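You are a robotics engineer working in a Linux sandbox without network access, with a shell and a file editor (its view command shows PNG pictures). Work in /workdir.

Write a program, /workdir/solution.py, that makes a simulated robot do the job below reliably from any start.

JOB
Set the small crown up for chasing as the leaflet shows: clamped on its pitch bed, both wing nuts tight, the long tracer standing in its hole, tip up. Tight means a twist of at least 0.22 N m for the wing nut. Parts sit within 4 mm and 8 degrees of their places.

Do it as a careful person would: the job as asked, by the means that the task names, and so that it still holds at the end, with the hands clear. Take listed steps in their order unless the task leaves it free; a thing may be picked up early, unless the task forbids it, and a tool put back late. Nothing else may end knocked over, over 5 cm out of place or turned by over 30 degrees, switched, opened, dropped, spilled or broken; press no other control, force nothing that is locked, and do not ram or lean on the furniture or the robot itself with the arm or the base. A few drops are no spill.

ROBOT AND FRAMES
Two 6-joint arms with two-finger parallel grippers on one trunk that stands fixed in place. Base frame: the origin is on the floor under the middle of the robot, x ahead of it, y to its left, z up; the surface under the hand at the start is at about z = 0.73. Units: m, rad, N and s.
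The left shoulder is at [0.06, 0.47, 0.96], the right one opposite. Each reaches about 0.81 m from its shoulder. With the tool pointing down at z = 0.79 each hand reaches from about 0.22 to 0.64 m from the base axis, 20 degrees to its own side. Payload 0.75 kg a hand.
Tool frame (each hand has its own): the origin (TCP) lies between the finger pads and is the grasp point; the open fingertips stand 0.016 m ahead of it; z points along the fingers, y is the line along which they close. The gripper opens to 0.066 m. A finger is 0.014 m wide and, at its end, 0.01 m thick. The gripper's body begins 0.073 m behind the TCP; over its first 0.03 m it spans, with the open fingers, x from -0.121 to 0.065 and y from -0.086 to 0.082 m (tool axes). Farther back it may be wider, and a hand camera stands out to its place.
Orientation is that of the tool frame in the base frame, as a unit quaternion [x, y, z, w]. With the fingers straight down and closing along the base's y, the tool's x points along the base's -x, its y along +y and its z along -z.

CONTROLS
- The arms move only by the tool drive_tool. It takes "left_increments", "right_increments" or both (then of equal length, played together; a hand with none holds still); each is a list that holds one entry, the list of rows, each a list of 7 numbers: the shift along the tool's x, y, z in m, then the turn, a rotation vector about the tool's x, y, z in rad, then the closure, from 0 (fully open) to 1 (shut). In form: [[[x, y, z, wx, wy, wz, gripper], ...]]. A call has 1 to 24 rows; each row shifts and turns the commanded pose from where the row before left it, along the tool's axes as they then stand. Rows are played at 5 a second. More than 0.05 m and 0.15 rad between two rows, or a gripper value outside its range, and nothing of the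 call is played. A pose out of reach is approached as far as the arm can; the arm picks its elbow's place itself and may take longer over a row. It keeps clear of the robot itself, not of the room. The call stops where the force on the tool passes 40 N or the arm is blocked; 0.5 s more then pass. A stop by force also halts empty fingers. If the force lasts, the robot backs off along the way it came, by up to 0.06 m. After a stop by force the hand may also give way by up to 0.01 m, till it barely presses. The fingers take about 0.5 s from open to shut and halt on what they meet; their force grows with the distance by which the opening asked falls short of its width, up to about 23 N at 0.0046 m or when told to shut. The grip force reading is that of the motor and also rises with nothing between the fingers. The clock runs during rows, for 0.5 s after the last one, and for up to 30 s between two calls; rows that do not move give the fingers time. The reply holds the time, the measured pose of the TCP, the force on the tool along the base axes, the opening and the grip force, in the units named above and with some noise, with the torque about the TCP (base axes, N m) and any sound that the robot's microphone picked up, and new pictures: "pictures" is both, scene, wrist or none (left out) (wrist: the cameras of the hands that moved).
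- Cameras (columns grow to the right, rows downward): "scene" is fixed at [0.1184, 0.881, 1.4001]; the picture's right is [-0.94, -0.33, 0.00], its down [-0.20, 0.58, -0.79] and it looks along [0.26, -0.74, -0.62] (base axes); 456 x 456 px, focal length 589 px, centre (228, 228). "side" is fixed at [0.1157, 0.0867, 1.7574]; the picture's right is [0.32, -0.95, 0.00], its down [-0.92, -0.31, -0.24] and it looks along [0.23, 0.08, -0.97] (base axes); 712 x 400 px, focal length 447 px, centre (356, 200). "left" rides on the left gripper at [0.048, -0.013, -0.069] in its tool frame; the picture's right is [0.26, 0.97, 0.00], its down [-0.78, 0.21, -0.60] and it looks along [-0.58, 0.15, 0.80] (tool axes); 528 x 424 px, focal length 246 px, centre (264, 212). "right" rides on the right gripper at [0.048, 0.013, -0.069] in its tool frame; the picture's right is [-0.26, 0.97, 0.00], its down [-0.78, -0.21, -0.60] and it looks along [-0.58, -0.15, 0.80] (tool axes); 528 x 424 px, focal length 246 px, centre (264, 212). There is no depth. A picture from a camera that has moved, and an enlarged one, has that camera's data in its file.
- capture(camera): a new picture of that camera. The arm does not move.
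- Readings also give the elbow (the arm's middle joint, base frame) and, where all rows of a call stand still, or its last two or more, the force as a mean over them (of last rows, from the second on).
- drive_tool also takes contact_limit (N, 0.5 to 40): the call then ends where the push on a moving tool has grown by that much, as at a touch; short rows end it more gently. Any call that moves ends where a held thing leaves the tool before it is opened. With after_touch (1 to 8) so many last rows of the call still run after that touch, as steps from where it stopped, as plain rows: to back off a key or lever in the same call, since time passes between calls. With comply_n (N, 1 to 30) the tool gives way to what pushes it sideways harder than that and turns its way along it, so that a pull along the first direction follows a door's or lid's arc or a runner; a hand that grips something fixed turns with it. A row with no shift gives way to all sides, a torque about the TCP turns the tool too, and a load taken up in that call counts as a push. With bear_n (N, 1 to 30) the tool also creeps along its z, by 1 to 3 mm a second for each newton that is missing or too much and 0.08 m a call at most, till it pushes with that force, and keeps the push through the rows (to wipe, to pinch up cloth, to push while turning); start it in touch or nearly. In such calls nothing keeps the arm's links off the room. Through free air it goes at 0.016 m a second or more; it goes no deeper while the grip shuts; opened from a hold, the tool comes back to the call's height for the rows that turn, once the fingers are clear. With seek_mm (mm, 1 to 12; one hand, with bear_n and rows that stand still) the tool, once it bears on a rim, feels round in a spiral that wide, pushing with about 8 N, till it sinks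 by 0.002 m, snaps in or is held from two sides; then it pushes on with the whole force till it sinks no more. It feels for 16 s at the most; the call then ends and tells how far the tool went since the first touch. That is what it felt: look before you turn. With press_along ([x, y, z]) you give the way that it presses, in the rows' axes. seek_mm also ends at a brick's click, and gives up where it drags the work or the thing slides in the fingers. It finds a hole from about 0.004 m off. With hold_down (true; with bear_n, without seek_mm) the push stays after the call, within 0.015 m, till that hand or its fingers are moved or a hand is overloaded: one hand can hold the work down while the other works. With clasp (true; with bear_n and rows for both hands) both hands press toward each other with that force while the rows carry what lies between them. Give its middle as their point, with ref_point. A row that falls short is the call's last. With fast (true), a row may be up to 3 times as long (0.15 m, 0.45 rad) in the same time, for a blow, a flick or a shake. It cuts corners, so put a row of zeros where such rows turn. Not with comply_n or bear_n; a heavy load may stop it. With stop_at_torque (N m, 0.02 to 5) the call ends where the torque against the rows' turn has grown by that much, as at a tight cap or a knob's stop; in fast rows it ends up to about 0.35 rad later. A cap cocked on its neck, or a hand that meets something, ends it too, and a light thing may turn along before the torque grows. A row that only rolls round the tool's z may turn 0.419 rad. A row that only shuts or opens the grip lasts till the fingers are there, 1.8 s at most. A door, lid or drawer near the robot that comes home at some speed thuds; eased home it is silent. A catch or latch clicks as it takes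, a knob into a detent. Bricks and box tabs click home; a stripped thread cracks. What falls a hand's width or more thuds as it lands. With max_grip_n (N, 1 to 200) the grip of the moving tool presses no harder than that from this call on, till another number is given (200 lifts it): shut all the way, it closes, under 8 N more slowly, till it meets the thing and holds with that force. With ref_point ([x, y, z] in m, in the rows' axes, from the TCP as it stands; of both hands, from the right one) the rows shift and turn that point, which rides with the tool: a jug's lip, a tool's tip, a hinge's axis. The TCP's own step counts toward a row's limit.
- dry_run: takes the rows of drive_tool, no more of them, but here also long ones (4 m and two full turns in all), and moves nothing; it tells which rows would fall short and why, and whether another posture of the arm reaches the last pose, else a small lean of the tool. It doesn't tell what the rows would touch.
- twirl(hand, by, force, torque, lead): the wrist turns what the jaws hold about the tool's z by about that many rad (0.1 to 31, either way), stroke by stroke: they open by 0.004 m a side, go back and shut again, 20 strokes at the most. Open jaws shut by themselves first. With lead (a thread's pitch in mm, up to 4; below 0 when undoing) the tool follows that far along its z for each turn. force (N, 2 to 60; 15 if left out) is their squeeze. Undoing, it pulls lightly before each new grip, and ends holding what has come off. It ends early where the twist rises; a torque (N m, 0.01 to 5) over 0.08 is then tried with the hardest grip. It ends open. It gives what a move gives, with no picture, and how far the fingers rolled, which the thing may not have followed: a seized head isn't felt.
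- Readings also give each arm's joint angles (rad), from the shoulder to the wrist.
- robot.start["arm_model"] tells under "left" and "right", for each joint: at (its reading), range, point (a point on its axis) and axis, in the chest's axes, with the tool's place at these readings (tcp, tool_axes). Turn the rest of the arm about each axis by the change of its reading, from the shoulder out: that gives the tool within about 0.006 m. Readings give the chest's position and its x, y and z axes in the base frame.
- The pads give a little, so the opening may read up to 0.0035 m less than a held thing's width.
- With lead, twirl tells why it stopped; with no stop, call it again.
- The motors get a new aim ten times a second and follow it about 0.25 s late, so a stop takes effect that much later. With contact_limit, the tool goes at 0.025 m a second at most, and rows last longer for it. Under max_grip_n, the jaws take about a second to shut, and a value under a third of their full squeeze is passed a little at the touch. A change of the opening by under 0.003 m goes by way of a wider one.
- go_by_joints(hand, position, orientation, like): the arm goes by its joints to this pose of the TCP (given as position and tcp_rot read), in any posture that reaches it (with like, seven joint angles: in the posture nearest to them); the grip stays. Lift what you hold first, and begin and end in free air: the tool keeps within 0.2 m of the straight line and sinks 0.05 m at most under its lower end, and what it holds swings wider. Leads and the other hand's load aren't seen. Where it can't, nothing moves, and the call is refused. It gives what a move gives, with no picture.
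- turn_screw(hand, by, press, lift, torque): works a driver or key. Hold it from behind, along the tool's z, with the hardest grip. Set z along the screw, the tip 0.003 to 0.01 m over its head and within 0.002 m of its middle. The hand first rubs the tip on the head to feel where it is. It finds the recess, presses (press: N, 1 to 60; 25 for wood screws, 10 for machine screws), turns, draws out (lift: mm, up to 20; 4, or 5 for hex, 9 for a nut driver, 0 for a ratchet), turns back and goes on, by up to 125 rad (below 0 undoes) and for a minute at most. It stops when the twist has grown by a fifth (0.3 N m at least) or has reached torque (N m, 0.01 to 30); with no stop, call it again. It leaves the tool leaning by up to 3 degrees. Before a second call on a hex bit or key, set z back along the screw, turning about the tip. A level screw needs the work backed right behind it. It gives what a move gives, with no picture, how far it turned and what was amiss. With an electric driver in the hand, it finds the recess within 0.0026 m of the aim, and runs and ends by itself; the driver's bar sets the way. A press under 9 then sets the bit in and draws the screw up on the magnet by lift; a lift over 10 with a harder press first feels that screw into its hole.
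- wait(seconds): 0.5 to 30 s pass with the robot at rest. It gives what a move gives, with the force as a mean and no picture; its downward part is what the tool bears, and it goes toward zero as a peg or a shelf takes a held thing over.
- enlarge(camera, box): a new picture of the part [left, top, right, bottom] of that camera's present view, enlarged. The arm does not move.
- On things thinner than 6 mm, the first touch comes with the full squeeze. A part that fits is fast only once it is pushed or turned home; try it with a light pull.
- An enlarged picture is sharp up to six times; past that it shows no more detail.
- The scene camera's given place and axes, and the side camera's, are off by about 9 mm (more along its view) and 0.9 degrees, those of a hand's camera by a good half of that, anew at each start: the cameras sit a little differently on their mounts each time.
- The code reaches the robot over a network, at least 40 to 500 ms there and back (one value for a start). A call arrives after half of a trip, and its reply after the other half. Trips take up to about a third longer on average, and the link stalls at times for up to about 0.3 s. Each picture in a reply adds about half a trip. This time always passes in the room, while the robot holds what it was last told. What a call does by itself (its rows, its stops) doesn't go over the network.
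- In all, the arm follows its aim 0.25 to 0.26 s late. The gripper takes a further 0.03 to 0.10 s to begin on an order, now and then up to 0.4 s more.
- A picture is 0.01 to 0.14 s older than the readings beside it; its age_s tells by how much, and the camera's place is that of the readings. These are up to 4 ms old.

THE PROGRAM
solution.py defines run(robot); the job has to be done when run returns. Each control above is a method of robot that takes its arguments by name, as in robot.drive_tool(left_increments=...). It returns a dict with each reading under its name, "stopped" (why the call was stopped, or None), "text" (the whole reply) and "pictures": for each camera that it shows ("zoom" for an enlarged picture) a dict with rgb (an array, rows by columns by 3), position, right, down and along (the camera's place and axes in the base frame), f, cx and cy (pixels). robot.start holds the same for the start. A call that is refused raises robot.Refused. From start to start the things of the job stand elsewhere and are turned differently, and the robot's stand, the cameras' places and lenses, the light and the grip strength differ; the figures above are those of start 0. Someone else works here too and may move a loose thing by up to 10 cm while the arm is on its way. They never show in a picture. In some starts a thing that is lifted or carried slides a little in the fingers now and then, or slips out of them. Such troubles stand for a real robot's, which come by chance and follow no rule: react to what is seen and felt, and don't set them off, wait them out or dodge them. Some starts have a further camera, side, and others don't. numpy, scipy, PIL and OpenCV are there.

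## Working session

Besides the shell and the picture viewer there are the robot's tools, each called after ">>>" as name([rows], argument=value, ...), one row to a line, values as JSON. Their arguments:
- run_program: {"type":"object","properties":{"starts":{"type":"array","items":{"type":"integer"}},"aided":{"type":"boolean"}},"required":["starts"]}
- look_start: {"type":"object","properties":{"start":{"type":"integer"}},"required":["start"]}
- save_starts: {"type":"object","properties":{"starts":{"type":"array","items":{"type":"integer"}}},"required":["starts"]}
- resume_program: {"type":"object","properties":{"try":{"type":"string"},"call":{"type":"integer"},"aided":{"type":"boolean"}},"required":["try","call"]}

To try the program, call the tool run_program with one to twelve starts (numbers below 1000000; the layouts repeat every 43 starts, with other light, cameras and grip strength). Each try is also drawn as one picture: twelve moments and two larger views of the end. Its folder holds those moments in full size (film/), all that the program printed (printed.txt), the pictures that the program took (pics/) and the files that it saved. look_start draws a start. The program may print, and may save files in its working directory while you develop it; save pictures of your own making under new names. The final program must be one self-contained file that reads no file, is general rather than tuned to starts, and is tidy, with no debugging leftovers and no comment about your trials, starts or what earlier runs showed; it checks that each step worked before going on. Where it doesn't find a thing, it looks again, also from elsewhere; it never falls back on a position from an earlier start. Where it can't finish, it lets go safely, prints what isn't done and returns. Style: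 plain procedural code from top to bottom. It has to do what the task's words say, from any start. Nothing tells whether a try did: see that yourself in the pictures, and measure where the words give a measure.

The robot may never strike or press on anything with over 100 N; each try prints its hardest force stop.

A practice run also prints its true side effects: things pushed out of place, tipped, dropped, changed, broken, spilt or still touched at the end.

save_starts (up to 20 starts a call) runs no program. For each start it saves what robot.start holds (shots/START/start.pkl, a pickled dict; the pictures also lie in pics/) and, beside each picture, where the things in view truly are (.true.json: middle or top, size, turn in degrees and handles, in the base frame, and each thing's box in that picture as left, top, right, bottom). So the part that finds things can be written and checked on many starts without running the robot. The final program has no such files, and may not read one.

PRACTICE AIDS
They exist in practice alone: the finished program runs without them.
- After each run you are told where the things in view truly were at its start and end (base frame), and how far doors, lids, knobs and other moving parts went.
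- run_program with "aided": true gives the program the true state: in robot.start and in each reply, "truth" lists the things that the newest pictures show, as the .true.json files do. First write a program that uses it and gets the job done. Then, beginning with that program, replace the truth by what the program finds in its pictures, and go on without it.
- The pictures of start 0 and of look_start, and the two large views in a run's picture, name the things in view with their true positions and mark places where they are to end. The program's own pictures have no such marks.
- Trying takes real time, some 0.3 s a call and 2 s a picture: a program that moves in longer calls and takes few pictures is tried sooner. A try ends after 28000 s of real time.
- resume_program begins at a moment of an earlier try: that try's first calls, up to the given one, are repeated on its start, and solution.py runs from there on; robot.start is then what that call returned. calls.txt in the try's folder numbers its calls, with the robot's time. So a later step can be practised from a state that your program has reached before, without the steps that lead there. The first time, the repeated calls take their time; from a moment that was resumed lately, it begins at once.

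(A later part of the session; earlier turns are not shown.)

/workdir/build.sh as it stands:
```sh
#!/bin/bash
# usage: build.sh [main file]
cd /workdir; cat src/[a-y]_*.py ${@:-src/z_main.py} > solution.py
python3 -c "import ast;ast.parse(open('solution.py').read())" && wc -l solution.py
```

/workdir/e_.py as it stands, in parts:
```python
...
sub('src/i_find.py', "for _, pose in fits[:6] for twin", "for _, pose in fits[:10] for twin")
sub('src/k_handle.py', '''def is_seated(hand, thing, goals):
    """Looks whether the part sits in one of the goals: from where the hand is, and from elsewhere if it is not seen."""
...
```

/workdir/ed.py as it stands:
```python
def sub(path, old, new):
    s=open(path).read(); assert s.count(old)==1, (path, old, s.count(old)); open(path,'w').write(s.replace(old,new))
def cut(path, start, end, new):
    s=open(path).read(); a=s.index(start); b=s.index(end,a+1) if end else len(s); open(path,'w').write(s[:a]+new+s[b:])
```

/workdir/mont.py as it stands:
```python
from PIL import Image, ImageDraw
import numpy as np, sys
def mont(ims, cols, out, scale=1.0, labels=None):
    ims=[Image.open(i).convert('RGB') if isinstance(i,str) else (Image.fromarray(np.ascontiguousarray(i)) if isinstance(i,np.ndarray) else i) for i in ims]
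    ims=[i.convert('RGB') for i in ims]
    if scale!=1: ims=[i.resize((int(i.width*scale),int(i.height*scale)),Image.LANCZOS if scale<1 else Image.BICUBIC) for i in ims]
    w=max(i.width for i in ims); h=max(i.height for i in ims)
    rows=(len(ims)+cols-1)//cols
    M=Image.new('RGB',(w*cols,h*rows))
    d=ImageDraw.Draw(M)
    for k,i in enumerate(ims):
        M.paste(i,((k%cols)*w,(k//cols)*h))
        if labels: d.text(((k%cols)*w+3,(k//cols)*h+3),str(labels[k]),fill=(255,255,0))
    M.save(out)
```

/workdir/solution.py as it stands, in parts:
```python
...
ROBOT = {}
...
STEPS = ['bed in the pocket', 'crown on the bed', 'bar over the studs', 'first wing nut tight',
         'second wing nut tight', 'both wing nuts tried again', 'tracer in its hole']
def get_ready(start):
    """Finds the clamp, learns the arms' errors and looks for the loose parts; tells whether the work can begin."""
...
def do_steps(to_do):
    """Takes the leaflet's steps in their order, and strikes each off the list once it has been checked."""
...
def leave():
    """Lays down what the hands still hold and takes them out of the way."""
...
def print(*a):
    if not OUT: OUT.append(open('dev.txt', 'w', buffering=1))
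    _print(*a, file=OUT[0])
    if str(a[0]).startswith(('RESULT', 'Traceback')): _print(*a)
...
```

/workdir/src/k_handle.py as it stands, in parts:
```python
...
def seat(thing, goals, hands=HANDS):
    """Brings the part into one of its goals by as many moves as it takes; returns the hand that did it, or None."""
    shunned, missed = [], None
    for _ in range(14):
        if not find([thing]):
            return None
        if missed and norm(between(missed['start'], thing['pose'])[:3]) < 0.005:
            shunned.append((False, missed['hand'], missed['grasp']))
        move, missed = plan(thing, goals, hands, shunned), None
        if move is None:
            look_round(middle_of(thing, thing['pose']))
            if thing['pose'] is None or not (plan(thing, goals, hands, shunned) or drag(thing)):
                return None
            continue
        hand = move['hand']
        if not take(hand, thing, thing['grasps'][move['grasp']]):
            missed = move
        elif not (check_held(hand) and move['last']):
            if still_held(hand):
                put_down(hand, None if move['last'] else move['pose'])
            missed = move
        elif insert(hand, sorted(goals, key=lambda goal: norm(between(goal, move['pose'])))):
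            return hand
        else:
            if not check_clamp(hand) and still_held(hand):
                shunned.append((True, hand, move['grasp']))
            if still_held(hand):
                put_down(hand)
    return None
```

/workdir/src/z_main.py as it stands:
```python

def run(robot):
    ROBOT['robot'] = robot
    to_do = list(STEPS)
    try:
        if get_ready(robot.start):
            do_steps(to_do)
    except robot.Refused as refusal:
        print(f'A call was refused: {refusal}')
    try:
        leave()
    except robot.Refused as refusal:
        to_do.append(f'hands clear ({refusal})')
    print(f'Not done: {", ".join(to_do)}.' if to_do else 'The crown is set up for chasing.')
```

>>> resume_program(try="063_start1025", call=269, aided=true)

```text
start 1025: the program ran to its end; ended at 1365 s after 313 calls; force stops 0; side effects: none; picture: runs/064_start1025/film.png
truly, at the start (base frame, m): pitch bed middle [0.453, 0.276, 0.76], turned 61.0 degrees; small pitch-filled crown middle [0.327, 0.247, 0.78], turned 0.0 degrees; clamp bar middle [0.469, -0.178, 0.758], turned 79.0 degrees; long tracer middle [0.5, -0.283, 0.764], turned -90.0 degrees; wing nut middle [0.493, -0.367, 0.756], turned -112.0 degrees; wing nut middle [0.502, 0.019, 0.756], turned 156.0 degrees; chasing clamp middle [0.367, 0.002, 0.807], turned -90.0 degrees; grey work board middle [0.402, 0.002, 0.747], turned -90.0 degrees; leaflet middle [0.724, 0.004, 0.863], turned -89.0 degrees
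truly, at the end (base frame, m): pitch bed middle [0.368, 0.028, 0.784], turned -90.0 degrees; small pitch-filled crown middle [0.367, 0.023, 0.815], turned -180.0 degrees; clamp bar middle [0.368, 0.048, 0.852], turned -90.0 degrees; long tracer middle [0.5, -0.283, 0.764], turned -90.0 degrees; wing nut middle [0.493, -0.367, 0.756], turned -112.0 degrees; wing nut middle [0.37, -0.285, 0.752], turned 3.0 degrees; blue name plate middle [0.367, 0.505, 0.766], turned -90.0 degrees; red name plate middle [0.415, 0.505, 0.766], turned -90.0 degrees; yellow name plate middle [0.463, 0.505, 0.766], turned -90.0 degrees; plate block middle [0.415, 0.505, 0.74], turned -90.0 degrees; divider middle [0.615, 0.478, 0.768], turned -90.0 degrees; blue checked cloth middle [0.453, 0.681, 0.747]; divider middle [0.615, 0.522, 0.768], turned -90.0 degrees; slotted block middle [0.615, 0.5, 0.74], turned -90.0 degrees
RESULT None
```

>>> resume_program(try="063_start1033", call=701, aided=true)

```text
start 1033: the program ran to its end; ended at 1246 s after 79 calls; force stops 0; side effects: none; picture: runs/065_start1033/film.png
truly, at the start (base frame, m): pitch bed middle [0.55, 0.204, 0.76], turned 110.0 degrees; small pitch-filled crown middle [0.327, 0.347, 0.78], turned 0.0 degrees; clamp bar middle [0.345, -0.14, 0.752], turned 46.0 degrees; long tracer middle [0.5, -0.183, 0.764], turned -90.0 degrees; wing nut middle [0.312, -0.05, 0.756], turned -2.0 degrees; wing nut middle [0.557, -0.022, 0.756], turned -36.0 degrees; chasing clamp middle [0.367, 0.102, 0.807], turned -90.0 degrees; grey work board middle [0.402, 0.102, 0.747], turned -90.0 degrees; leaflet middle [0.726, 0.084, 0.863], turned -90.0 degrees
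truly, at the end (base frame, m): pitch bed middle [0.367, 0.126, 0.784], turned -90.0 degrees; small pitch-filled crown middle [0.367, 0.12, 0.815], turned 0.0 degrees; clamp bar middle [0.367, 0.147, 0.852], turned -90.0 degrees; long tracer middle [0.367, 0.017, 0.803], turned -90.0 degrees; wing nut middle [0.299, 0.148, 0.871], turned -21.0 degrees; wing nut middle [0.436, 0.237, 0.759], turned 47.0 degrees; blue name plate middle [0.367, 0.605, 0.766], turned -90.0 degrees; red name plate middle [0.415, 0.605, 0.766], turned -90.0 degrees; yellow name plate middle [0.463, 0.605, 0.766], turned -90.0 degrees; plate block middle [0.415, 0.605, 0.74], turned -90.0 degrees; divider middle [0.615, 0.578, 0.768], turned -90.0 degrees; chasing clamp middle [0.367, 0.102, 0.807], turned -90.0 degrees
RESULT right
```

```bash
cd /workdir; for r in runs/064* runs/065*; do echo $r; grep -vE "^#[0-9]+   (lower|sight|held True)" $r/dev.txt | cut -c1-150 | head -40; done
```

```text
runs/064_start1025
#269 plan other nut None 7.1s
#273  study other nut s0.56 [122.3  17.1   8.3] [98.2  0.  42.9] T[-0.3  0.1 -1.3] y43.0 t98
#273 plan other nut None 14.8s
#273  DRAG other nut [130.   9.   7.] ('right', array([  51., -109.,    0.]), 24) 5s
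#279  confirm other nut True s0.51 moved [ 0.6 -0.2  0.2] [-0.2 -0.2  1. ] T[ 0.4  0.1 -1. ] y43.0 t98
#298  study other nut s0.72 [127.3  17.6  12.3] [121.1  -0.   44.8] T[-0.1  1.  -0.3] y45.0 t120
#298 plan other nut None 10.1s
#301  study other nut s0.72 [127.4  17.2  12.4] [121.    0.   44.6] T[ 0.   0.5 -0.2] y45.0 t120
#301 plan other nut None 10.2s
#301  DRAG other nut [134.  11.   7.] ('left', array([45., 54.,  0.]), 36) 3s
#304  confirm other nut True s0.57 moved [-0.1  0.1 -0.2] [-0.3 -0.1 -0.2] T[-0.1  0.6 -0.4] y45.0 t120
#320  study other nut s0.62 [131.2   5.3   8.5] [97.9  0.  49.7] T[-0.5 -0.7 -1. ] y50.0 t98
#320 plan other nut None 10.3s
#323  study other nut s0.61 [130.8   5.6   8.8] [98.   0.  49.9] T[-0.9 -0.4 -0.8] y50.0 t98
#323 plan other nut None 10.1s
#323  DRAG other nut [139.  -1.   7.] ('left', array([40., 57.,  0.]), 36) 3s
#326  confirm other nut True s0.61 moved [-0.5  0.  -1.1] [-0.1 -0.1  0.6] T[-1.4 -0.3 -1.8] y50.0 t98
#337  study other nut s0.63 [133.2   7.8   8.6] [98.3  0.  49.6] T[ 0.5 -0.2 -1. ] y51.0 t98
#337 plan other nut None 5.6s
#340  study other nut s0.67 [132.3   8.6   8.6] [98.4  0.  49.7] T[-0.4  0.6 -1. ] y51.0 t98
#340 plan other nut None 5.6s
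#340  DRAG other nut [141.   2.   7.] ('left', array([40., 57.,  0.]), 36) 3s
#343  confirm other nut True s0.58 moved [-0.5 -0.5 -0.7] [-0.2 -0.3 -0.2] T[-0.9  0.1 -1.6] y51.0 t98
#358  study other nut s0.63 [133.3   8.    8.7] [98.3  0.  50.3] T[ 0.6  0.1 -0.8] y52.0 t98
#358 plan other nut None 6.4s
#361  study other nut s0.66 [132.7   8.6   8.6] [98.3  0.  50.4] T[-0.   0.7 -0.9] y52.0 t98
#361 plan other nut None 6.4s
#361  DRAG other nut [141.   2.   7.] ('left', array([40., 57.,  0.]), 36) 3s
#364  confirm other nut True s0.58 moved [-0.8 -0.8 -0.6] [-0.2 -0.2 -0.1] T[-0.8 -0.1 -1.5] y52.0 t98
#380  study other nut s0.63 [133.4   8.1   8.6] [98.2  0.  48.9] T[ 0.5 -0.  -1. ] y50.0 t98
#380 plan other nut None 6.3s
#383  study other nut s0.66 [132.5   9.    8.5] [98.5  0.  49.1] T[-0.3  0.9 -1.1] y50.0 t98
#383 plan other nut None 6.5s
#383  DRAG other nut [141.   2.   7.] ('left', array([40., 57.,  0.]), 36) 3s
#386  confirm other nut True s0.55 moved [-0.8 -0.8 -0.4] [-0.2 -0.2 -0.2] T[-1.1  0.1 -1.4] y50.0 t98
#400  study other nut s0.63 [133.1   7.7   8.8] [98.3  0.  48.9] T[ 0.3 -0.5 -0.8] y50.0 t98
#400 plan other nut None 5.8s
#403  study other nut s0.66 [132.2   8.8   8.4] [98.4  0.  49.2] T[-0.6  0.7 -1.2] y50.0 t98
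#403 plan other nut None 6.6s
#403  DRAG other nut [140.   2.   7.] ('left', array([40., 57.,  0.]), 36) 2s
runs/065_start1033
#684  study tracer s0.50 NONE [  92. -273.   15.] T[  89 -275   19] y-103.0 t73
#687  study tracer s0.62 [  87.6 -273.2   11.2] [ 8.3 72.9 -5.5] T[-1.3  1.7 -7.7] y-103.0 t73
#687 plan tracer ('right', 'g25 w9 l12>5', '[  0.  -85.   36.5] [150.  90.   0.]', False, 12.2) 2.6s
#690  confirm tracer True s0.63 moved [-1.  -0.5  1.5] [ 0.1 -0.1  0. ] T[-2.2  1.2 -6.2] y-103.0 t73
#702  put_down 
#717 plan tracer ('right', 'g40 w9 l28>45', '[  0.  -85.   58.3] [0. 0. 0.]', True, 7.1) 1.8s
#721  confirm tracer True s0.74 moved [ 3.9 -1.4  0.1] [ 2.4 -0.9  0.3] T[ 0.6 -2.2 -6.1] y-103.0 t73
#758  confirm tracer True s0.75 moved [-1.8  0.5  0.4] [ 0.1  0.2 -0.6] T[-1.8  0.5  0.9] y-90.0 t0
#758 SEAT tracer right t 1235.5
CK tracer call 758
RESULT right
```

```bash
cd /workdir; grep -vE "^#[0-9]+   (sight|held True)" runs/064_start1025/dev.txt | cut -c1-160 | tail -n +47 | head -48; grep -E "^#(28[0-9]|29[0-8]|3[01][0-9]) +lower" runs/064_start1025/dev.txt
```

```text
#406  confirm other nut True s0.57 moved [-0.8 -0.7 -0.7] [-0.3 -0.3 -0.3] T[-1.4 -0.  -1.8] y50.0 t98
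#414   lower 7 [ 1.3  0.3 19.7] [-0.4 -0.   0.1] F [1.7, -0.4, 3.4]
#418  study other nut s0.56 [131.1   5.6   8.5] [97.5  0.  51.5] T[ 0.6 -0.2 -0.9] y52.0 t98
#418 plan other nut None 8.2s
#421  study other nut s0.67 [130.5   6.9   8.3] [98.1  0.  52.6] T[ 0.2  1.3 -1.2] y52.0 t98
#421 plan other nut None 6.0s
#421  DRAG other nut [139.   0.   7.] ('left', array([40., 57.,  0.]), 36) 2s
#424  confirm other nut True s0.62 moved [-0.9 -1.2 -0.4] [-0.1 -0.2  0.1] T[-0.7  0.  -1.6] y52.0 t98
#432   lower 7 [ 1.9  0.5 18.9] [ 0.1 -0.6  0.2] F [-7.0, 6.4, 4.6]
#438  study other nut s0.56 [131.7   4.7   8.7] [97.5  0.  52.4] T[ 0.3 -1.  -0.8] y53.0 t98
#438 plan other nut None 7.8s
#441  study other nut s0.66 [131.2   5.8   8.2] [98.3  0.  53.5] T[-0.1  0.3 -1.3] y53.0 t98
#441 plan other nut None 6.0s
#441  DRAG other nut [140.  -1.   7.] ('left', array([40., 57.,  0.]), 36) 3s
#444  confirm other nut True s0.60 moved [-1.1 -0.9 -0.4] [-0.2 -0.3  0. ] T[-1.2 -0.6 -1.6] y53.0 t98
#453   lower 8 [-0.2 -0.9 19.8] [-0.1 -0.2  0. ] F [-5.5, 3.7, 5.1]
#459  study other nut s0.67 [131.6   4.5   8. ] [98.   0.  54.4] T[ 0.5  0.2 -1.6] y53.0 t98
#459 plan other nut None 9.9s
#462  study other nut s0.67 [130.6   5.8   8.7] [98.1  0.  53.9] T[-0.7  1.4 -0.8] y53.0 t98
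#462 plan other nut None 11.4s
#462  DRAG other nut [139.  -1.   7.] ('left', array([40., 57.,  0.]), 36) 4s
#465  confirm other nut True s0.61 moved [-0.6 -1.2 -0.9] [-0.1 -0.1  0.1] T[-1.3  0.2 -1.7] y53.0 t98
#474   lower 8 [ 0.9 -0.7 19.2] [-0.5 -0.3 -0.2] F [5.8, -3.7, 4.4]
#480  study other nut s0.64 [133.3   5.7   8.9] [98.2  0.  53.7] T[ 1.1  0.3 -0.6] y55.0 t98
#480 plan other nut None 8.9s
#483  study other nut s0.67 [132.2   6.5   8.9] [98.4  0.  53.9] T[ 0.   1.1 -0.7] y55.0 t98
#483 plan other nut None 9.6s
#483  DRAG other nut [141.   0.   7.] ('left', array([38., 82.,  0.]), 36) 3s
#486  confirm other nut True s0.55 moved [-0.7 -0.7 -0.8] [-0.2 -0.2 -0.1] T[-0.6  0.4 -1.4] y55.0 t98
#494   lower 7 [ 0.9 -0.4 18.8] [-1.   0.4  0.1] F [-3.7, 3.0, 3.7]
#500  study other nut s0.65 [134.    3.1   8.5] [98.1  0.  55.5] T[ 0.9  0.  -1.1] y57.0 t98
#500 plan other nut None 7.1s
#503  study other nut s0.67 [133.    4.3   9.2] [98.2  0.  55.4] T[-0.1  1.2 -0.4] y57.0 t98
#503 plan other nut ('right', 'g280 w20R l30>30', '[-30.  -70.   44.8] [99.  0. 60.]', False, 16.3) 7.4s
#503 plan other nut ('right', 'g280 w20R l30>30', '[-30.  -70.   44.8] [99.  0. 60.]', False, 16.3) 7.4s
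#507  confirm other nut True s0.49 moved [-0.3 -1.4 -0.3] [1.1 1.7 2. ] T[-0.3  0.1 -1. ] y57.0 t98
#516   lower 8 [ 0.9 -0.2 -0. ] [0.2 0.2 0.1] F [-4.7, -3.9, 3.4]
#518   rough gap 0.0115 T[-3.3 -3.4 -1.7] y88.0 t92
#518  put_down 
#520   rough gap 0.0115 T[-3.3 -3.4 -1.8] y90.0 t90
#540   lower 20 [ 0.2  0.3 -0.8] [ 0.3 -0.2 -0.2] F [-1.6, -0.3, 3.2]
#546  study other nut s0.69 [-27.9 -71.7  41.4] [98.5  0.  89.2] T[-0.1  0.2 -0.2] y90.0 t98
#546 plan other nut ('right', 'g256 w20R l1>0', '[   0.  -270.    13.2] [99.  0. 30.]', False, 14.1) 7.4s
#549  confirm other nut True s0.57 moved [-0.2  0.7  0.1] [-0.  -0.3 -0.8] T[-0.3  0.7  0. ] y90.0 t98
#557   lower 7 [-0.2  0.4  0.1] [ 0.2  0.  -0. ] F [-1.6, -2.1, 2.8]
#559   rough gap 0.0118 T[-1.9  1.7 -1.2] y60.0 t90
#559  put_down 
#560   rough gap 0.0118 T[ 0.7  3.4 -1.2] y1.0 t91
#290   lower 10 [ 2.4  1.3 13. ] [ 0.9 -0.   0.1] F [5.5, 5.6, 3.6]
#314   lower 9 [ 1.1 -0.6 13.8] [-0.4  0.4 -0.2] F [-3.8, 2.7, 4.5]
```

```bash
cd /workdir; python3 - <<'E'
from ed import *
sub('src/k_handle.py',"for _ in range(14):","for _ in range(20):")
E
./build.sh; python3 - <<'E'
import ast,re,collections
s=open('solution.py').read(); t=ast.parse(s)
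names=collections.Counter(n.id for n in ast.walk(t) if isinstance(n,ast.Name) and isinstance(n.ctx,ast.Load))
top=[]
for n in t.body:
    if isinstance(n,ast.FunctionDef): top.append(n.name)
    elif isinstance(n,ast.Assign):
        top+=[m.id for x in n.targets for m in ast.walk(x) if isinstance(m,ast.Name)]
    elif isinstance(n,(ast.Import,ast.ImportFrom)): top+=[a.asname or a.name for a in n.names]
print('unused',[n for n in top if not names[n]], 'dups',[n for n,c in collections.Counter(top).items() if c>1])
for f in ast.walk(t):
    if isinstance(f,ast.FunctionDef):
        st={n.id for n in ast.walk(f) if isinstance(n,ast.Name) and isinstance(n.ctx,ast.Store)}|{a.arg for a in f.args.args}
        ld={n.id for n in ast.walk(f) if isinstance(n,ast.Name) and isinstance(n.ctx,ast.Load)}
        if st-ld-{'_'}: print(f.name,'unused',st-ld-{'_'})
        import builtins
        und=ld-st-set(top)-set(dir(builtins))-{a.arg for g in ast.walk(f) if isinstance(g,(ast.Lambda,ast.FunctionDef)) for a in g.args.args+[g.args.kwarg]*bool(g.args.kwarg)}-{g.name for g in ast.walk(f) if isinstance(g,(ast.FunctionDef,ast.ExceptHandler))}
        if und: print(f.name,'undefined',und)
print([ (i+1) for i,l in enumerate(s.split('\n')) if len(l)>120]); print(re.findall(r'open\(|pickle|truth|print\(',s))
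E
sed -n 1,22p src/a_geometry.py; grep -h "#" src/[abdeg]_*.py | grep -v -- "-----"; sed -n '/^def find_base/,$p' src/g_look.py
```

```text
2128 solution.py
unused ['run'] dups []
room undefined {'points', 'parts', 'hand'}
free undefined {'room'}
top undefined {'hand'}
cost undefined {'parts'}
[]
['print(', 'print(', 'print(']
"""Sets the small crown up for chasing: bed, crown, bar, two wing nuts, tracer.

All places are kept in the work frame: the origin lies on the board under the middle of the clamp's base, y points
from the square hole toward the studs and z points up. Shapes are written in mm, everything else in m and rad.
"""
import itertools

import cv2
import numpy as np
from scipy.spatial import ConvexHull
from scipy.spatial.transform import Rotation

MM = 0.001
DEG = np.pi / 180
HANDS = ('left', 'right')
SIDE = {'left': -1, 'right': 1}
OTHER = {'left': 'right', 'right': 'left'}


# ---------------------------------------------------------------- poses

def shift(x=0.0, y=0.0, z=0.0):
# How far off may be: the six joints' zeros, the hand's camera on its mount, and the arm's foot in the work frame.
# The bench's frame is the work frame as it was before anything moved the clamp.
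# Colours against the board's, as the middle and half width of redness, yellowness and log brightness.
def find_base(start):
    """Looks for the base, sweeping the arms over the table if need be, and makes its frame the work frame."""
    views = [read_view(hand, start['pictures'][hand]) for hand in HANDS]
    for hand, turn in ((None, 0), ('left', 0.6), ('right', 0.6), ('left', 1.0), ('right', 1.0), ('left', 0.2)):
        if hand:
            park(OTHER[hand])
            tie_aim(hand)
            follow(hand, [np.array([turn, 0.2, 1.35, 0, 1.45, 0])], rest=1)
            views.append(snap(hand))
        base = spot_base(views, shift(0.45, 0, 0.7445))
        if base is not None:
            for arm in ARMS.values():
                arm['foot'] = inv(base) @ arm['foot']
            return True
    return False


def calibrate(hand):
    """Learns the arm's errors by looking at the base from many sides; tells whether they are known well enough."""
    arm = ARMS[hand]
    park(OTHER[hand])
    for distance, roll, lean, swing in ((0.36, 0, 0, 0), (0.33, 70, 0, 12), (0.27, 130, 15, 25), (0.26, 10, 35, 0),
                                        (0.27, -130, 15, -25), (0.3, -70, 0, -12), (0.22, 0, 0, 0),
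                                        (0.33, 40, 20, -20), (0.33, -40, 20, 20), (0.3, 100, 0, 0), (0.3, -100, 0, 0)):
        view = look(hand, (0, 0.015, 0.04), distance, roll=heading(hand, (0, 0)) + roll * DEG, lean=lean * DEG,
                    swing=swing * DEG, above=0.05)
        base = None if view is None or arm['sightings'] else spot_base([view], np.eye(4))
        if base is not None:
            arm['foot'] = inv(base) @ arm['foot']
            aim_view(hand, view)
        if view is not None:
            sight_base(hand, view)
        if len(arm['sightings']) >= 7:
            break
    return len(arm['sightings']) >= 4
```

```bash
cd /workdir; python3 - <<'E'
from ed import *
cut('src/z_main.py','def run(robot):',None,'''def run(robot):
    ROBOT['robot'] = robot
    to_do = list(STEPS)
    try:
        if get_ready(robot.start):
            do_steps(to_do)
    except Exception as error:
        print(f'The work was broken off: {error!r}')
    try:
        leave()
    except Exception as error:
        to_do.append(f'hands clear ({error!r})')
    print(f'Not done: {", ".join(to_do)}.' if to_do else 'The crown is set up for chasing.')
''')
E
cp -r src src_bak15; ./build.sh; cp solution.py final_v2.py; tail -18 solution.py
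```

```text
2128 solution.py
            put_down(hand)
    for hand in HANDS:
        park(hand)


def run(robot):
    ROBOT['robot'] = robot
    to_do = list(STEPS)
    try:
        if get_ready(robot.start):
            do_steps(to_do)
    except Exception as error:
        print(f'The work was broken off: {error!r}')
    try:
        leave()
    except Exception as error:
        to_do.append(f'hands clear ({error!r})')
    print(f'Not done: {", ".join(to_do)}.' if to_do else 'The crown is set up for chasing.')
```

>>> run_program(starts=[5033,5034,5035,5036,5037,5038,5039,5040,5041,5042,5043,5044])

```text
start 5033: the program ran to its end; ended at 1051 s after 677 calls; force stops 0; side effects: none; picture: runs/066_start5033/film.png
truly, at the start (base frame, m): pitch bed middle [0.465, 0.329, 0.76], turned 17.0 degrees; small pitch-filled crown middle [0.327, 0.247, 0.78], turned 0.0 degrees; clamp bar middle [0.526, -0.065, 0.752], turned -16.0 degrees; long tracer middle [0.5, -0.283, 0.764], turned -90.0 degrees; wing nut middle [0.323, -0.293, 0.756], turned 126.0 degrees; wing nut middle [0.41, -0.28, 0.756], turned 30.0 degrees; chasing clamp middle [0.367, 0.002, 0.807], turned -90.0 degrees; grey work board middle [0.402, 0.002, 0.747], turned -90.0 degrees; leaflet middle [0.721, 0.016, 0.863], turned -90.0 degrees
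truly, at the end (base frame, m): pitch bed middle [0.368, 0.026, 0.784], turned -90.0 degrees; small pitch-filled crown middle [0.368, 0.02, 0.815], turned -180.0 degrees; clamp bar middle [0.367, 0.048, 0.852], turned -90.0 degrees; long tracer middle [0.367, -0.083, 0.803], turned -90.0 degrees; wing nut middle [0.299, 0.048, 0.871], turned -4.0 degrees; wing nut middle [0.435, 0.048, 0.871], turned 115.0 degrees; blue name plate middle [0.367, 0.505, 0.766], turned -90.0 degrees; red name plate middle [0.415, 0.505, 0.766], turned -90.0 degrees; yellow name plate middle [0.463, 0.505, 0.766], turned -90.0 degrees; plate block middle [0.415, 0.505, 0.74], turned -90.0 degrees; divider middle [0.615, 0.478, 0.768], turned -90.0 degrees; blue checked cloth middle [0.454, 0.681, 0.747]; divider middle [0.615, 0.522, 0.768], turned -90.0 degrees; slotted block middle [0.615, 0.5, 0.74], turned -90.0 degrees
The crown is set up for chasing.

start 5034: the program ran to its end; ended at 1220 s after 782 calls; force stops 0; side effects: none; picture: runs/066_start5034/film.png
truly, at the start (base frame, m): pitch bed middle [0.498, 0.236, 0.76], turned 175.0 degrees; small pitch-filled crown middle [0.377, 0.297, 0.78], turned 0.0 degrees; clamp bar middle [0.437, -0.138, 0.761], turned -90.0 degrees; long tracer middle [0.55, -0.233, 0.764], turned -90.0 degrees; wing nut middle [0.356, -0.27, 0.756], turned 34.0 degrees; wing nut middle [0.621, -0.103, 0.756], turned -128.0 degrees; chasing clamp middle [0.417, 0.052, 0.807], turned -90.0 degrees; grey work board middle [0.452, 0.052, 0.747], turned -90.0 degrees
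truly, at the end (base frame, m): pitch bed middle [0.416, 0.077, 0.784], turned -90.0 degrees; small pitch-filled crown middle [0.416, 0.071, 0.815], turned 0.0 degrees; clamp bar middle [0.416, 0.098, 0.852], turned 90.0 degrees; long tracer middle [0.417, -0.033, 0.803], turned -92.0 degrees; wing nut middle [0.349, 0.098, 0.871], turned -60.0 degrees; wing nut middle [0.485, 0.098, 0.871], turned 168.0 degrees; blue name plate middle [0.417, 0.555, 0.766], turned -90.0 degrees; red name plate middle [0.465, 0.555, 0.766], turned -90.0 degrees; yellow name plate middle [0.513, 0.555, 0.766], turned -90.0 degrees; plate block middle [0.465, 0.555, 0.74], turned -90.0 degrees
The crown is set up for chasing.

start 5035: the program ran to its end; ended at 1292 s after 758 calls; force stops 0; side effects: none; picture: runs/066_start5035/film.png
truly, at the start (base frame, m): pitch bed middle [0.41, 0.304, 0.76], turned -83.0 degrees; small pitch-filled crown middle [0.327, 0.247, 0.78], turned 0.0 degrees; clamp bar middle [0.343, -0.295, 0.752], turned -126.0 degrees; long tracer middle [0.5, -0.283, 0.764], turned -90.0 degrees; wing nut middle [0.481, -0.345, 0.756], turned 71.0 degrees; wing nut middle [0.497, -0.185, 0.756], turned 99.0 degrees; chasing clamp middle [0.367, 0.002, 0.807], turned -90.0 degrees; grey work board middle [0.402, 0.002, 0.747], turned -90.0 degrees; leaflet middle [0.716, 0.057, 0.863], turned -93.0 degrees
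truly, at the end (base frame, m): pitch bed middle [0.367, 0.027, 0.784], turned -90.0 degrees; small pitch-filled crown middle [0.367, 0.021, 0.815], turned 0.0 degrees; clamp bar middle [0.367, 0.048, 0.852], turned 90.0 degrees; long tracer middle [0.367, -0.082, 0.803], turned 90.0 degrees; wing nut middle [0.299, 0.048, 0.871], turned -81.0 degrees; wing nut middle [0.435, 0.048, 0.871], turned 119.0 degrees; blue name plate middle [0.367, 0.505, 0.766], turned -90.0 degrees; red name plate middle [0.415, 0.505, 0.766], turned -90.0 degrees; yellow name plate middle [0.463, 0.505, 0.766], turned -90.0 degrees; plate block middle [0.415, 0.505, 0.74], turned -90.0 degrees; divider middle [0.615, 0.478, 0.768], turned -90.0 degrees; blue checked cloth middle [0.453, 0.681, 0.747]; divider middle [0.615, 0.522, 0.768], turned -90.0 degrees; slotted block middle [0.615, 0.5, 0.74], turned -90.0 degrees
The crown is set up for chasing.

start 5036: the program ran to its end; ended at 1131 s after 712 calls; force stops 0; side effects: none; picture: runs/066_start5036/film.png
truly, at the start (base frame, m): pitch bed middle [0.551, 0.228, 0.76], turned -116.0 degrees; small pitch-filled crown middle [0.377, 0.247, 0.78], turned 0.0 degrees; clamp bar middle [0.437, -0.188, 0.761], turned -90.0 degrees; long tracer middle [0.55, -0.283, 0.764], turned -90.0 degrees; wing nut middle [0.472, -0.24, 0.756], turned -99.0 degrees; wing nut middle [0.563, -0.067, 0.756], turned 132.0 degrees; chasing clamp middle [0.417, 0.002, 0.807], turned -90.0 degrees; grey work board middle [0.452, 0.002, 0.747], turned -90.0 degrees
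truly, at the end (base frame, m): pitch bed middle [0.417, 0.027, 0.784], turned -91.0 degrees; small pitch-filled crown middle [0.416, 0.022, 0.815], turned -1.0 degrees; clamp bar middle [0.416, 0.048, 0.852], turned -90.0 degrees; long tracer middle [0.417, -0.083, 0.803], turned -88.0 degrees; wing nut middle [0.349, 0.048, 0.871], turned 43.0 degrees; wing nut middle [0.485, 0.048, 0.871], turned 17.0 degrees; blue name plate middle [0.417, 0.505, 0.766], turned -90.0 degrees; red name plate middle [0.465, 0.505, 0.766], turned -90.0 degrees; yellow name plate middle [0.513, 0.505, 0.766], turned -90.0 degrees; plate block middle [0.465, 0.505, 0.74], turned -90.0 degrees; blue checked cloth middle [0.504, 0.681, 0.747]
The crown is set up for chasing.

start 5037: the program ran to its end; ended at 1117 s after 773 calls; force stops 0; side effects: none; picture: runs/066_start5037/film.png
truly, at the start (base frame, m): pitch bed middle [0.5, 0.349, 0.76], turned -144.0 degrees; small pitch-filled crown middle [0.377, 0.297, 0.78], turned 0.0 degrees; clamp bar middle [0.474, -0.274, 0.752], turned -83.0 degrees; long tracer middle [0.55, -0.233, 0.764], turned -90.0 degrees; wing nut middle [0.472, -0.188, 0.756], turned -98.0 degrees; wing nut middle [0.598, 0.005, 0.756], turned -15.0 degrees; chasing clamp middle [0.417, 0.052, 0.807], turned -90.0 degrees; grey work board middle [0.452, 0.052, 0.747], turned -90.0 degrees
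truly, at the end (base frame, m): pitch bed middle [0.417, 0.078, 0.784], turned -90.0 degrees; small pitch-filled crown middle [0.416, 0.073, 0.815], turned 0.0 degrees; clamp bar middle [0.417, 0.099, 0.852], turned -90.0 degrees; long tracer middle [0.417, -0.032, 0.803], turned -92.0 degrees; wing nut middle [0.349, 0.098, 0.871], turned 45.0 degrees; wing nut middle [0.485, 0.098, 0.871], turned -27.0 degrees; blue name plate middle [0.417, 0.555, 0.766], turned -90.0 degrees; red name plate middle [0.465, 0.555, 0.766], turned -90.0 degrees; yellow name plate middle [0.513, 0.555, 0.766], turned -90.0 degrees; plate block middle [0.465, 0.555, 0.74], turned -90.0 degrees
The crown is set up for chasing.

start 5038: the program ran to its end; ended at 1328 s after 747 calls; force stops 0; side effects: none; picture: runs/066_start5038/film.png
truly, at the start (base frame, m): pitch bed middle [0.535, 0.314, 0.76], turned -34.0 degrees; small pitch-filled crown middle [0.327, 0.247, 0.78], turned 0.0 degrees; clamp bar middle [0.553, -0.07, 0.752], turned 172.0 degrees; long tracer middle [0.5, -0.283, 0.764], turned -90.0 degrees; wing nut middle [0.369, -0.279, 0.756], turned 92.0 degrees; wing nut middle [0.493, -0.236, 0.756], turned 145.0 degrees; chasing clamp middle [0.367, 0.002, 0.807], turned -90.0 degrees; grey work board middle [0.402, 0.002, 0.747], turned -90.0 degrees; leaflet middle [0.722, 0.012, 0.863], turned -92.0 degrees; red name plate middle [0.415, 0.505, 0.766], turned -90.0 degrees; blue name plate middle [0.367, 0.505, 0.766], turned -90.0 degrees; yellow name plate middle [0.463, 0.505, 0.766], turned -90.0 degrees; plate block middle [0.415, 0.505, 0.74], turned -90.0 degrees
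truly, at the end (base frame, m): pitch bed middle [0.367, 0.027, 0.784], turned -90.0 degrees; small pitch-filled crown middle [0.367, 0.021, 0.815], turned 0.0 degrees; clamp bar middle [0.367, 0.048, 0.852], turned 90.0 degrees; long tracer middle [0.367, -0.084, 0.803], turned -90.0 degrees; wing nut middle [0.299, 0.048, 0.871], turned -81.0 degrees; wing nut middle [0.435, 0.048, 0.871], turned -28.0 degrees; blue name plate middle [0.367, 0.505, 0.766], turned -90.0 degrees; red name plate middle [0.415, 0.505, 0.766], turned -90.0 degrees; yellow name plate middle [0.463, 0.505, 0.766], turned -90.0 degrees; plate block middle [0.415, 0.505, 0.74], turned -90.0 degrees; blue checked cloth middle [0.453, 0.681, 0.747]; divider middle [0.615, 0.478, 0.768], turned -90.0 degrees; divider middle [0.615, 0.522, 0.768], turned -90.0 degrees; slotted block middle [0.615, 0.5, 0.74], turned -90.0 degrees
The crown is set up for chasing.

start 5039: the program ran to its end; ended at 1107 s after 702 calls; force stops 0; side effects: none; picture: runs/066_start5039/film.png
truly, at the start (base frame, m): pitch bed middle [0.542, 0.267, 0.76], turned 137.0 degrees; small pitch-filled crown middle [0.377, 0.247, 0.78], turned 0.0 degrees; clamp bar middle [0.437, -0.188, 0.761], turned -90.0 degrees; long tracer middle [0.55, -0.283, 0.764], turned -90.0 degrees; wing nut middle [0.542, -0.339, 0.756], turned 46.0 degrees; wing nut middle [0.489, -0.234, 0.756], turned -144.0 degrees; chasing clamp middle [0.417, 0.002, 0.807], turned -90.0 degrees; grey work board middle [0.452, 0.002, 0.747], turned -90.0 degrees
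truly, at the end (base frame, m): pitch bed middle [0.417, 0.026, 0.784], turned -90.0 degrees; small pitch-filled crown middle [0.418, 0.021, 0.815], turned -180.0 degrees; clamp bar middle [0.417, 0.049, 0.852], turned 90.0 degrees; long tracer middle [0.417, -0.083, 0.803], turned -90.0 degrees; wing nut middle [0.349, 0.048, 0.871], turned -92.0 degrees; wing nut middle [0.485, 0.048, 0.871], turned -163.0 degrees; blue name plate middle [0.417, 0.505, 0.766], turned -90.0 degrees; red name plate middle [0.465, 0.505, 0.766], turned -90.0 degrees; yellow name plate middle [0.513, 0.505, 0.766], turned -90.0 degrees; plate block middle [0.465, 0.505, 0.74], turned -90.0 degrees; blue checked cloth middle [0.504, 0.681, 0.747]
The crown is set up for chasing.

start 5040: the program ran to its end; ended at 1183 s after 750 calls; force stops 0; side effects: none; picture: runs/066_start5040/film.png
truly, at the start (base frame, m): pitch bed middle [0.526, 0.148, 0.76], turned 165.0 degrees; small pitch-filled crown middle [0.377, 0.197, 0.78], turned 0.0 degrees; clamp bar middle [0.572, -0.18, 0.752], turned 153.0 degrees; long tracer middle [0.55, -0.333, 0.764], turned -90.0 degrees; wing nut middle [0.32, -0.254, 0.756], turned -23.0 degrees; wing nut middle [0.301, -0.364, 0.756], turned 7.0 degrees; chasing clamp middle [0.417, -0.048, 0.807], turned -90.0 degrees; grey work board middle [0.452, -0.048, 0.747], turned -90.0 degrees
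truly, at the end (base frame, m): pitch bed middle [0.417, -0.024, 0.784], turned -90.0 degrees; small pitch-filled crown middle [0.416, -0.029, 0.815], turned 0.0 degrees; clamp bar middle [0.417, -0.002, 0.852], turned 90.0 degrees; long tracer middle [0.417, -0.133, 0.803], turned -90.0 degrees; wing nut middle [0.485, -0.002, 0.871], turned 107.0 degrees; wing nut middle [0.349, -0.002, 0.871], turned -22.0 degrees; blue name plate middle [0.417, 0.455, 0.766], turned -90.0 degrees; red name plate middle [0.465, 0.455, 0.766], turned -90.0 degrees; yellow name plate middle [0.513, 0.455, 0.766], turned -90.0 degrees; plate block middle [0.465, 0.455, 0.74], turned -90.0 degrees; blue checked cloth middle [0.504, 0.631, 0.747]; divider middle [0.665, 0.428, 0.768], turned -90.0 degrees; divider middle [0.665, 0.472, 0.768], turned -90.0 degrees
The crown is set up for chasing.

start 5041: the program ran to its end; ended at 1116 s after 741 calls; force stops 0; side effects: none; picture: runs/066_start5041/film.png
truly, at the start (base frame, m): pitch bed middle [0.544, 0.281, 0.76], turned -81.0 degrees; small pitch-filled crown middle [0.327, 0.247, 0.78], turned 0.0 degrees; clamp bar middle [0.512, -0.208, 0.752], turned -56.0 degrees; long tracer middle [0.5, -0.283, 0.764], turned -90.0 degrees; wing nut middle [0.479, -0.359, 0.756], turned -7.0 degrees; wing nut middle [0.518, -0.057, 0.756], turned 171.0 degrees; chasing clamp middle [0.367, 0.002, 0.807], turned -90.0 degrees; grey work board middle [0.402, 0.002, 0.747], turned -90.0 degrees; leaflet middle [0.702, -0.029, 0.863], turned -91.0 degrees
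truly, at the end (base frame, m): pitch bed middle [0.367, 0.026, 0.784], turned -90.0 degrees; small pitch-filled crown middle [0.366, 0.022, 0.815], turned 0.0 degrees; clamp bar middle [0.368, 0.048, 0.852], turned 90.0 degrees; long tracer middle [0.367, -0.084, 0.803], turned -89.0 degrees; wing nut middle [0.299, 0.048, 0.871], turned 100.0 degrees; wing nut middle [0.435, 0.048, 0.871], turned 100.0 degrees; blue name plate middle [0.367, 0.505, 0.766], turned -90.0 degrees; red name plate middle [0.415, 0.505, 0.766], turned -90.0 degrees; yellow name plate middle [0.463, 0.505, 0.766], turned -90.0 degrees; plate block middle [0.415, 0.505, 0.74], turned -90.0 degrees; divider middle [0.615, 0.478, 0.768], turned -90.0 degrees; divider middle [0.615, 0.522, 0.768], turned -90.0 degrees; blue checked cloth middle [0.454, 0.681, 0.747]; slotted block middle [0.615, 0.5, 0.74], turned -90.0 degrees
The crown is set up for chasing.

start 5042: the program ran to its end; ended at 1059 s after 715 calls; force stops 0; side effects: none; picture: runs/066_start5042/film.png
truly, at the start (base frame, m): pitch bed middle [0.542, 0.361, 0.76], turned -153.0 degrees; small pitch-filled crown middle [0.377, 0.297, 0.78], turned 0.0 degrees; clamp bar middle [0.437, -0.138, 0.761], turned -90.0 degrees; long tracer middle [0.55, -0.233, 0.764], turned -90.0 degrees; wing nut middle [0.394, -0.248, 0.756], turned 141.0 degrees; wing nut middle [0.343, -0.302, 0.756], turned -54.0 degrees; chasing clamp middle [0.417, 0.052, 0.807], turned -90.0 degrees; grey work board middle [0.452, 0.052, 0.747], turned -90.0 degrees; leaflet middle [0.759, 0.095, 0.863], turned -92.0 degrees
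truly, at the end (base frame, m): pitch bed middle [0.416, 0.077, 0.784], turned -90.0 degrees; small pitch-filled crown middle [0.416, 0.073, 0.815], turned -1.0 degrees; clamp bar middle [0.417, 0.098, 0.852], turned 90.0 degrees; long tracer middle [0.417, -0.033, 0.803], turned -91.0 degrees; wing nut middle [0.485, 0.098, 0.871], turned -25.0 degrees; wing nut middle [0.349, 0.098, 0.871], turned 162.0 degrees; blue name plate middle [0.417, 0.555, 0.766], turned -90.0 degrees; red name plate middle [0.465, 0.555, 0.766], turned -90.0 degrees; yellow name plate middle [0.513, 0.555, 0.766], turned -90.0 degrees; plate block middle [0.465, 0.555, 0.74], turned -90.0 degrees
The crown is set up for chasing.

start 5043: the program ran to its end; ended at 1467 s after 758 calls; force stops 0; side effects: none; picture: runs/066_start5043/film.png
truly, at the start (base frame, m): pitch bed middle [0.512, 0.273, 0.76], turned 14.0 degrees; small pitch-filled crown middle [0.377, 0.297, 0.78], turned 0.0 degrees; clamp bar middle [0.401, -0.187, 0.752], turned -90.0 degrees; long tracer middle [0.55, -0.233, 0.764], turned -90.0 degrees; wing nut middle [0.293, -0.135, 0.756], turned 100.0 degrees; wing nut middle [0.624, -0.131, 0.756], turned -7.0 degrees; chasing clamp middle [0.417, 0.052, 0.807], turned -90.0 degrees; grey work board middle [0.452, 0.052, 0.747], turned -90.0 degrees
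truly, at the end (base frame, m): pitch bed middle [0.417, 0.077, 0.784], turned -90.0 degrees; small pitch-filled crown middle [0.416, 0.071, 0.815], turned -1.0 degrees; clamp bar middle [0.417, 0.097, 0.852], turned 90.0 degrees; long tracer middle [0.417, -0.033, 0.803], turned -90.0 degrees; wing nut middle [0.349, 0.098, 0.871], turned -50.0 degrees; wing nut middle [0.485, 0.098, 0.871], turned -24.0 degrees; blue name plate middle [0.417, 0.555, 0.766], turned -90.0 degrees; red name plate middle [0.465, 0.555, 0.766], turned -90.0 degrees; yellow name plate middle [0.513, 0.555, 0.766], turned -90.0 degrees; plate block middle [0.465, 0.555, 0.74], turned -90.0 degrees
The crown is set up for chasing.

start 5044: the program ran to its end; ended at 1243 s after 701 calls; force stops 0; side effects: none; picture: runs/066_start5044/film.png
truly, at the start (base frame, m): pitch bed middle [0.461, 0.224, 0.76], turned -99.0 degrees; small pitch-filled crown middle [0.377, 0.247, 0.78], turned 0.0 degrees; clamp bar middle [0.553, -0.138, 0.752], turned -7.0 degrees; long tracer middle [0.55, -0.283, 0.764], turned -90.0 degrees; wing nut middle [0.376, -0.147, 0.756], turned 9.0 degrees; wing nut middle [0.609, -0.147, 0.756], turned 89.0 degrees; chasing clamp middle [0.417, 0.002, 0.807], turned -90.0 degrees; grey work board middle [0.452, 0.002, 0.747], turned -90.0 degrees
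truly, at the end (base frame, m): pitch bed middle [0.416, 0.026, 0.784], turned -90.0 degrees; small pitch-filled crown middle [0.417, 0.021, 0.815], turned -180.0 degrees; clamp bar middle [0.417, 0.048, 0.852], turned -90.0 degrees; long tracer middle [0.417, -0.083, 0.803], turned -89.0 degrees; wing nut middle [0.485, 0.048, 0.871], turned -156.0 degrees; wing nut middle [0.349, 0.048, 0.871], turned 159.0 degrees; blue name plate middle [0.417, 0.505, 0.766], turned -90.0 degrees; red name plate middle [0.465, 0.505, 0.766], turned -90.0 degrees; plate block middle [0.465, 0.505, 0.74], turned -90.0 degrees; yellow name plate middle [0.513, 0.505, 0.766], turned -90.0 degrees; blue checked cloth middle [0.504, 0.681, 0.747]
The crown is set up for chasing.
```

```bash
cd /workdir; cmp solution.py final_v2.py && echo same; ls runs/066_start5033 | head; ls runs/066_start5033/film; sed -n '300,303p' runs/066_start5033/calls.txt | cut -c1-300; for r in runs/066_*; do echo $r $(grep -ciE "left the tool" $r/calls.txt) $(grep -ciE "thud|crack" $r/calls.txt); done; python3 - <<'E'
import glob,cv2,numpy as np
from mont import mont
rs=sorted(glob.glob('runs/066_*')); ims=[]
for r in rs:
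    im=cv2.imread(sorted(glob.glob(r+'/film/*.png'))[-1])[...,::-1]; ims.append(np.ascontiguousarray(im))
print(ims[0].shape)
mont([cv2.resize(i,(400,400),interpolation=cv2.INTER_AREA) for i in ims],4,'pics/m.png',1,labels=[r[-4:] for r in rs])
E
```

```text
same
calls.txt
film
film.png
pics
printed.txt
solution.py
00_0s.png
01_43s.png
02_72s.png
03_129s.png
04_201s.png
05_252s.png
06_347s.png
07_431s.png
08_593s.png
09_812s.png
10_902s.png
11_1051s.png
300 516.9 s drive_tool
301 518.0 s drive_tool
302 519.0 s drive_tool
303 519.9 s drive_tool
runs/066_start5033 0 0
runs/066_start5034 0 0
runs/066_start5035 0 0
runs/066_start5036 0 0
runs/066_start5037 0 0
runs/066_start5038 0 0
runs/066_start5039 0 0
runs/066_start5040 0 0
runs/066_start5041 0 0
runs/066_start5042 0 0
runs/066_start5043 0 0
runs/066_start5044 0 0
(400, 640, 3)
```

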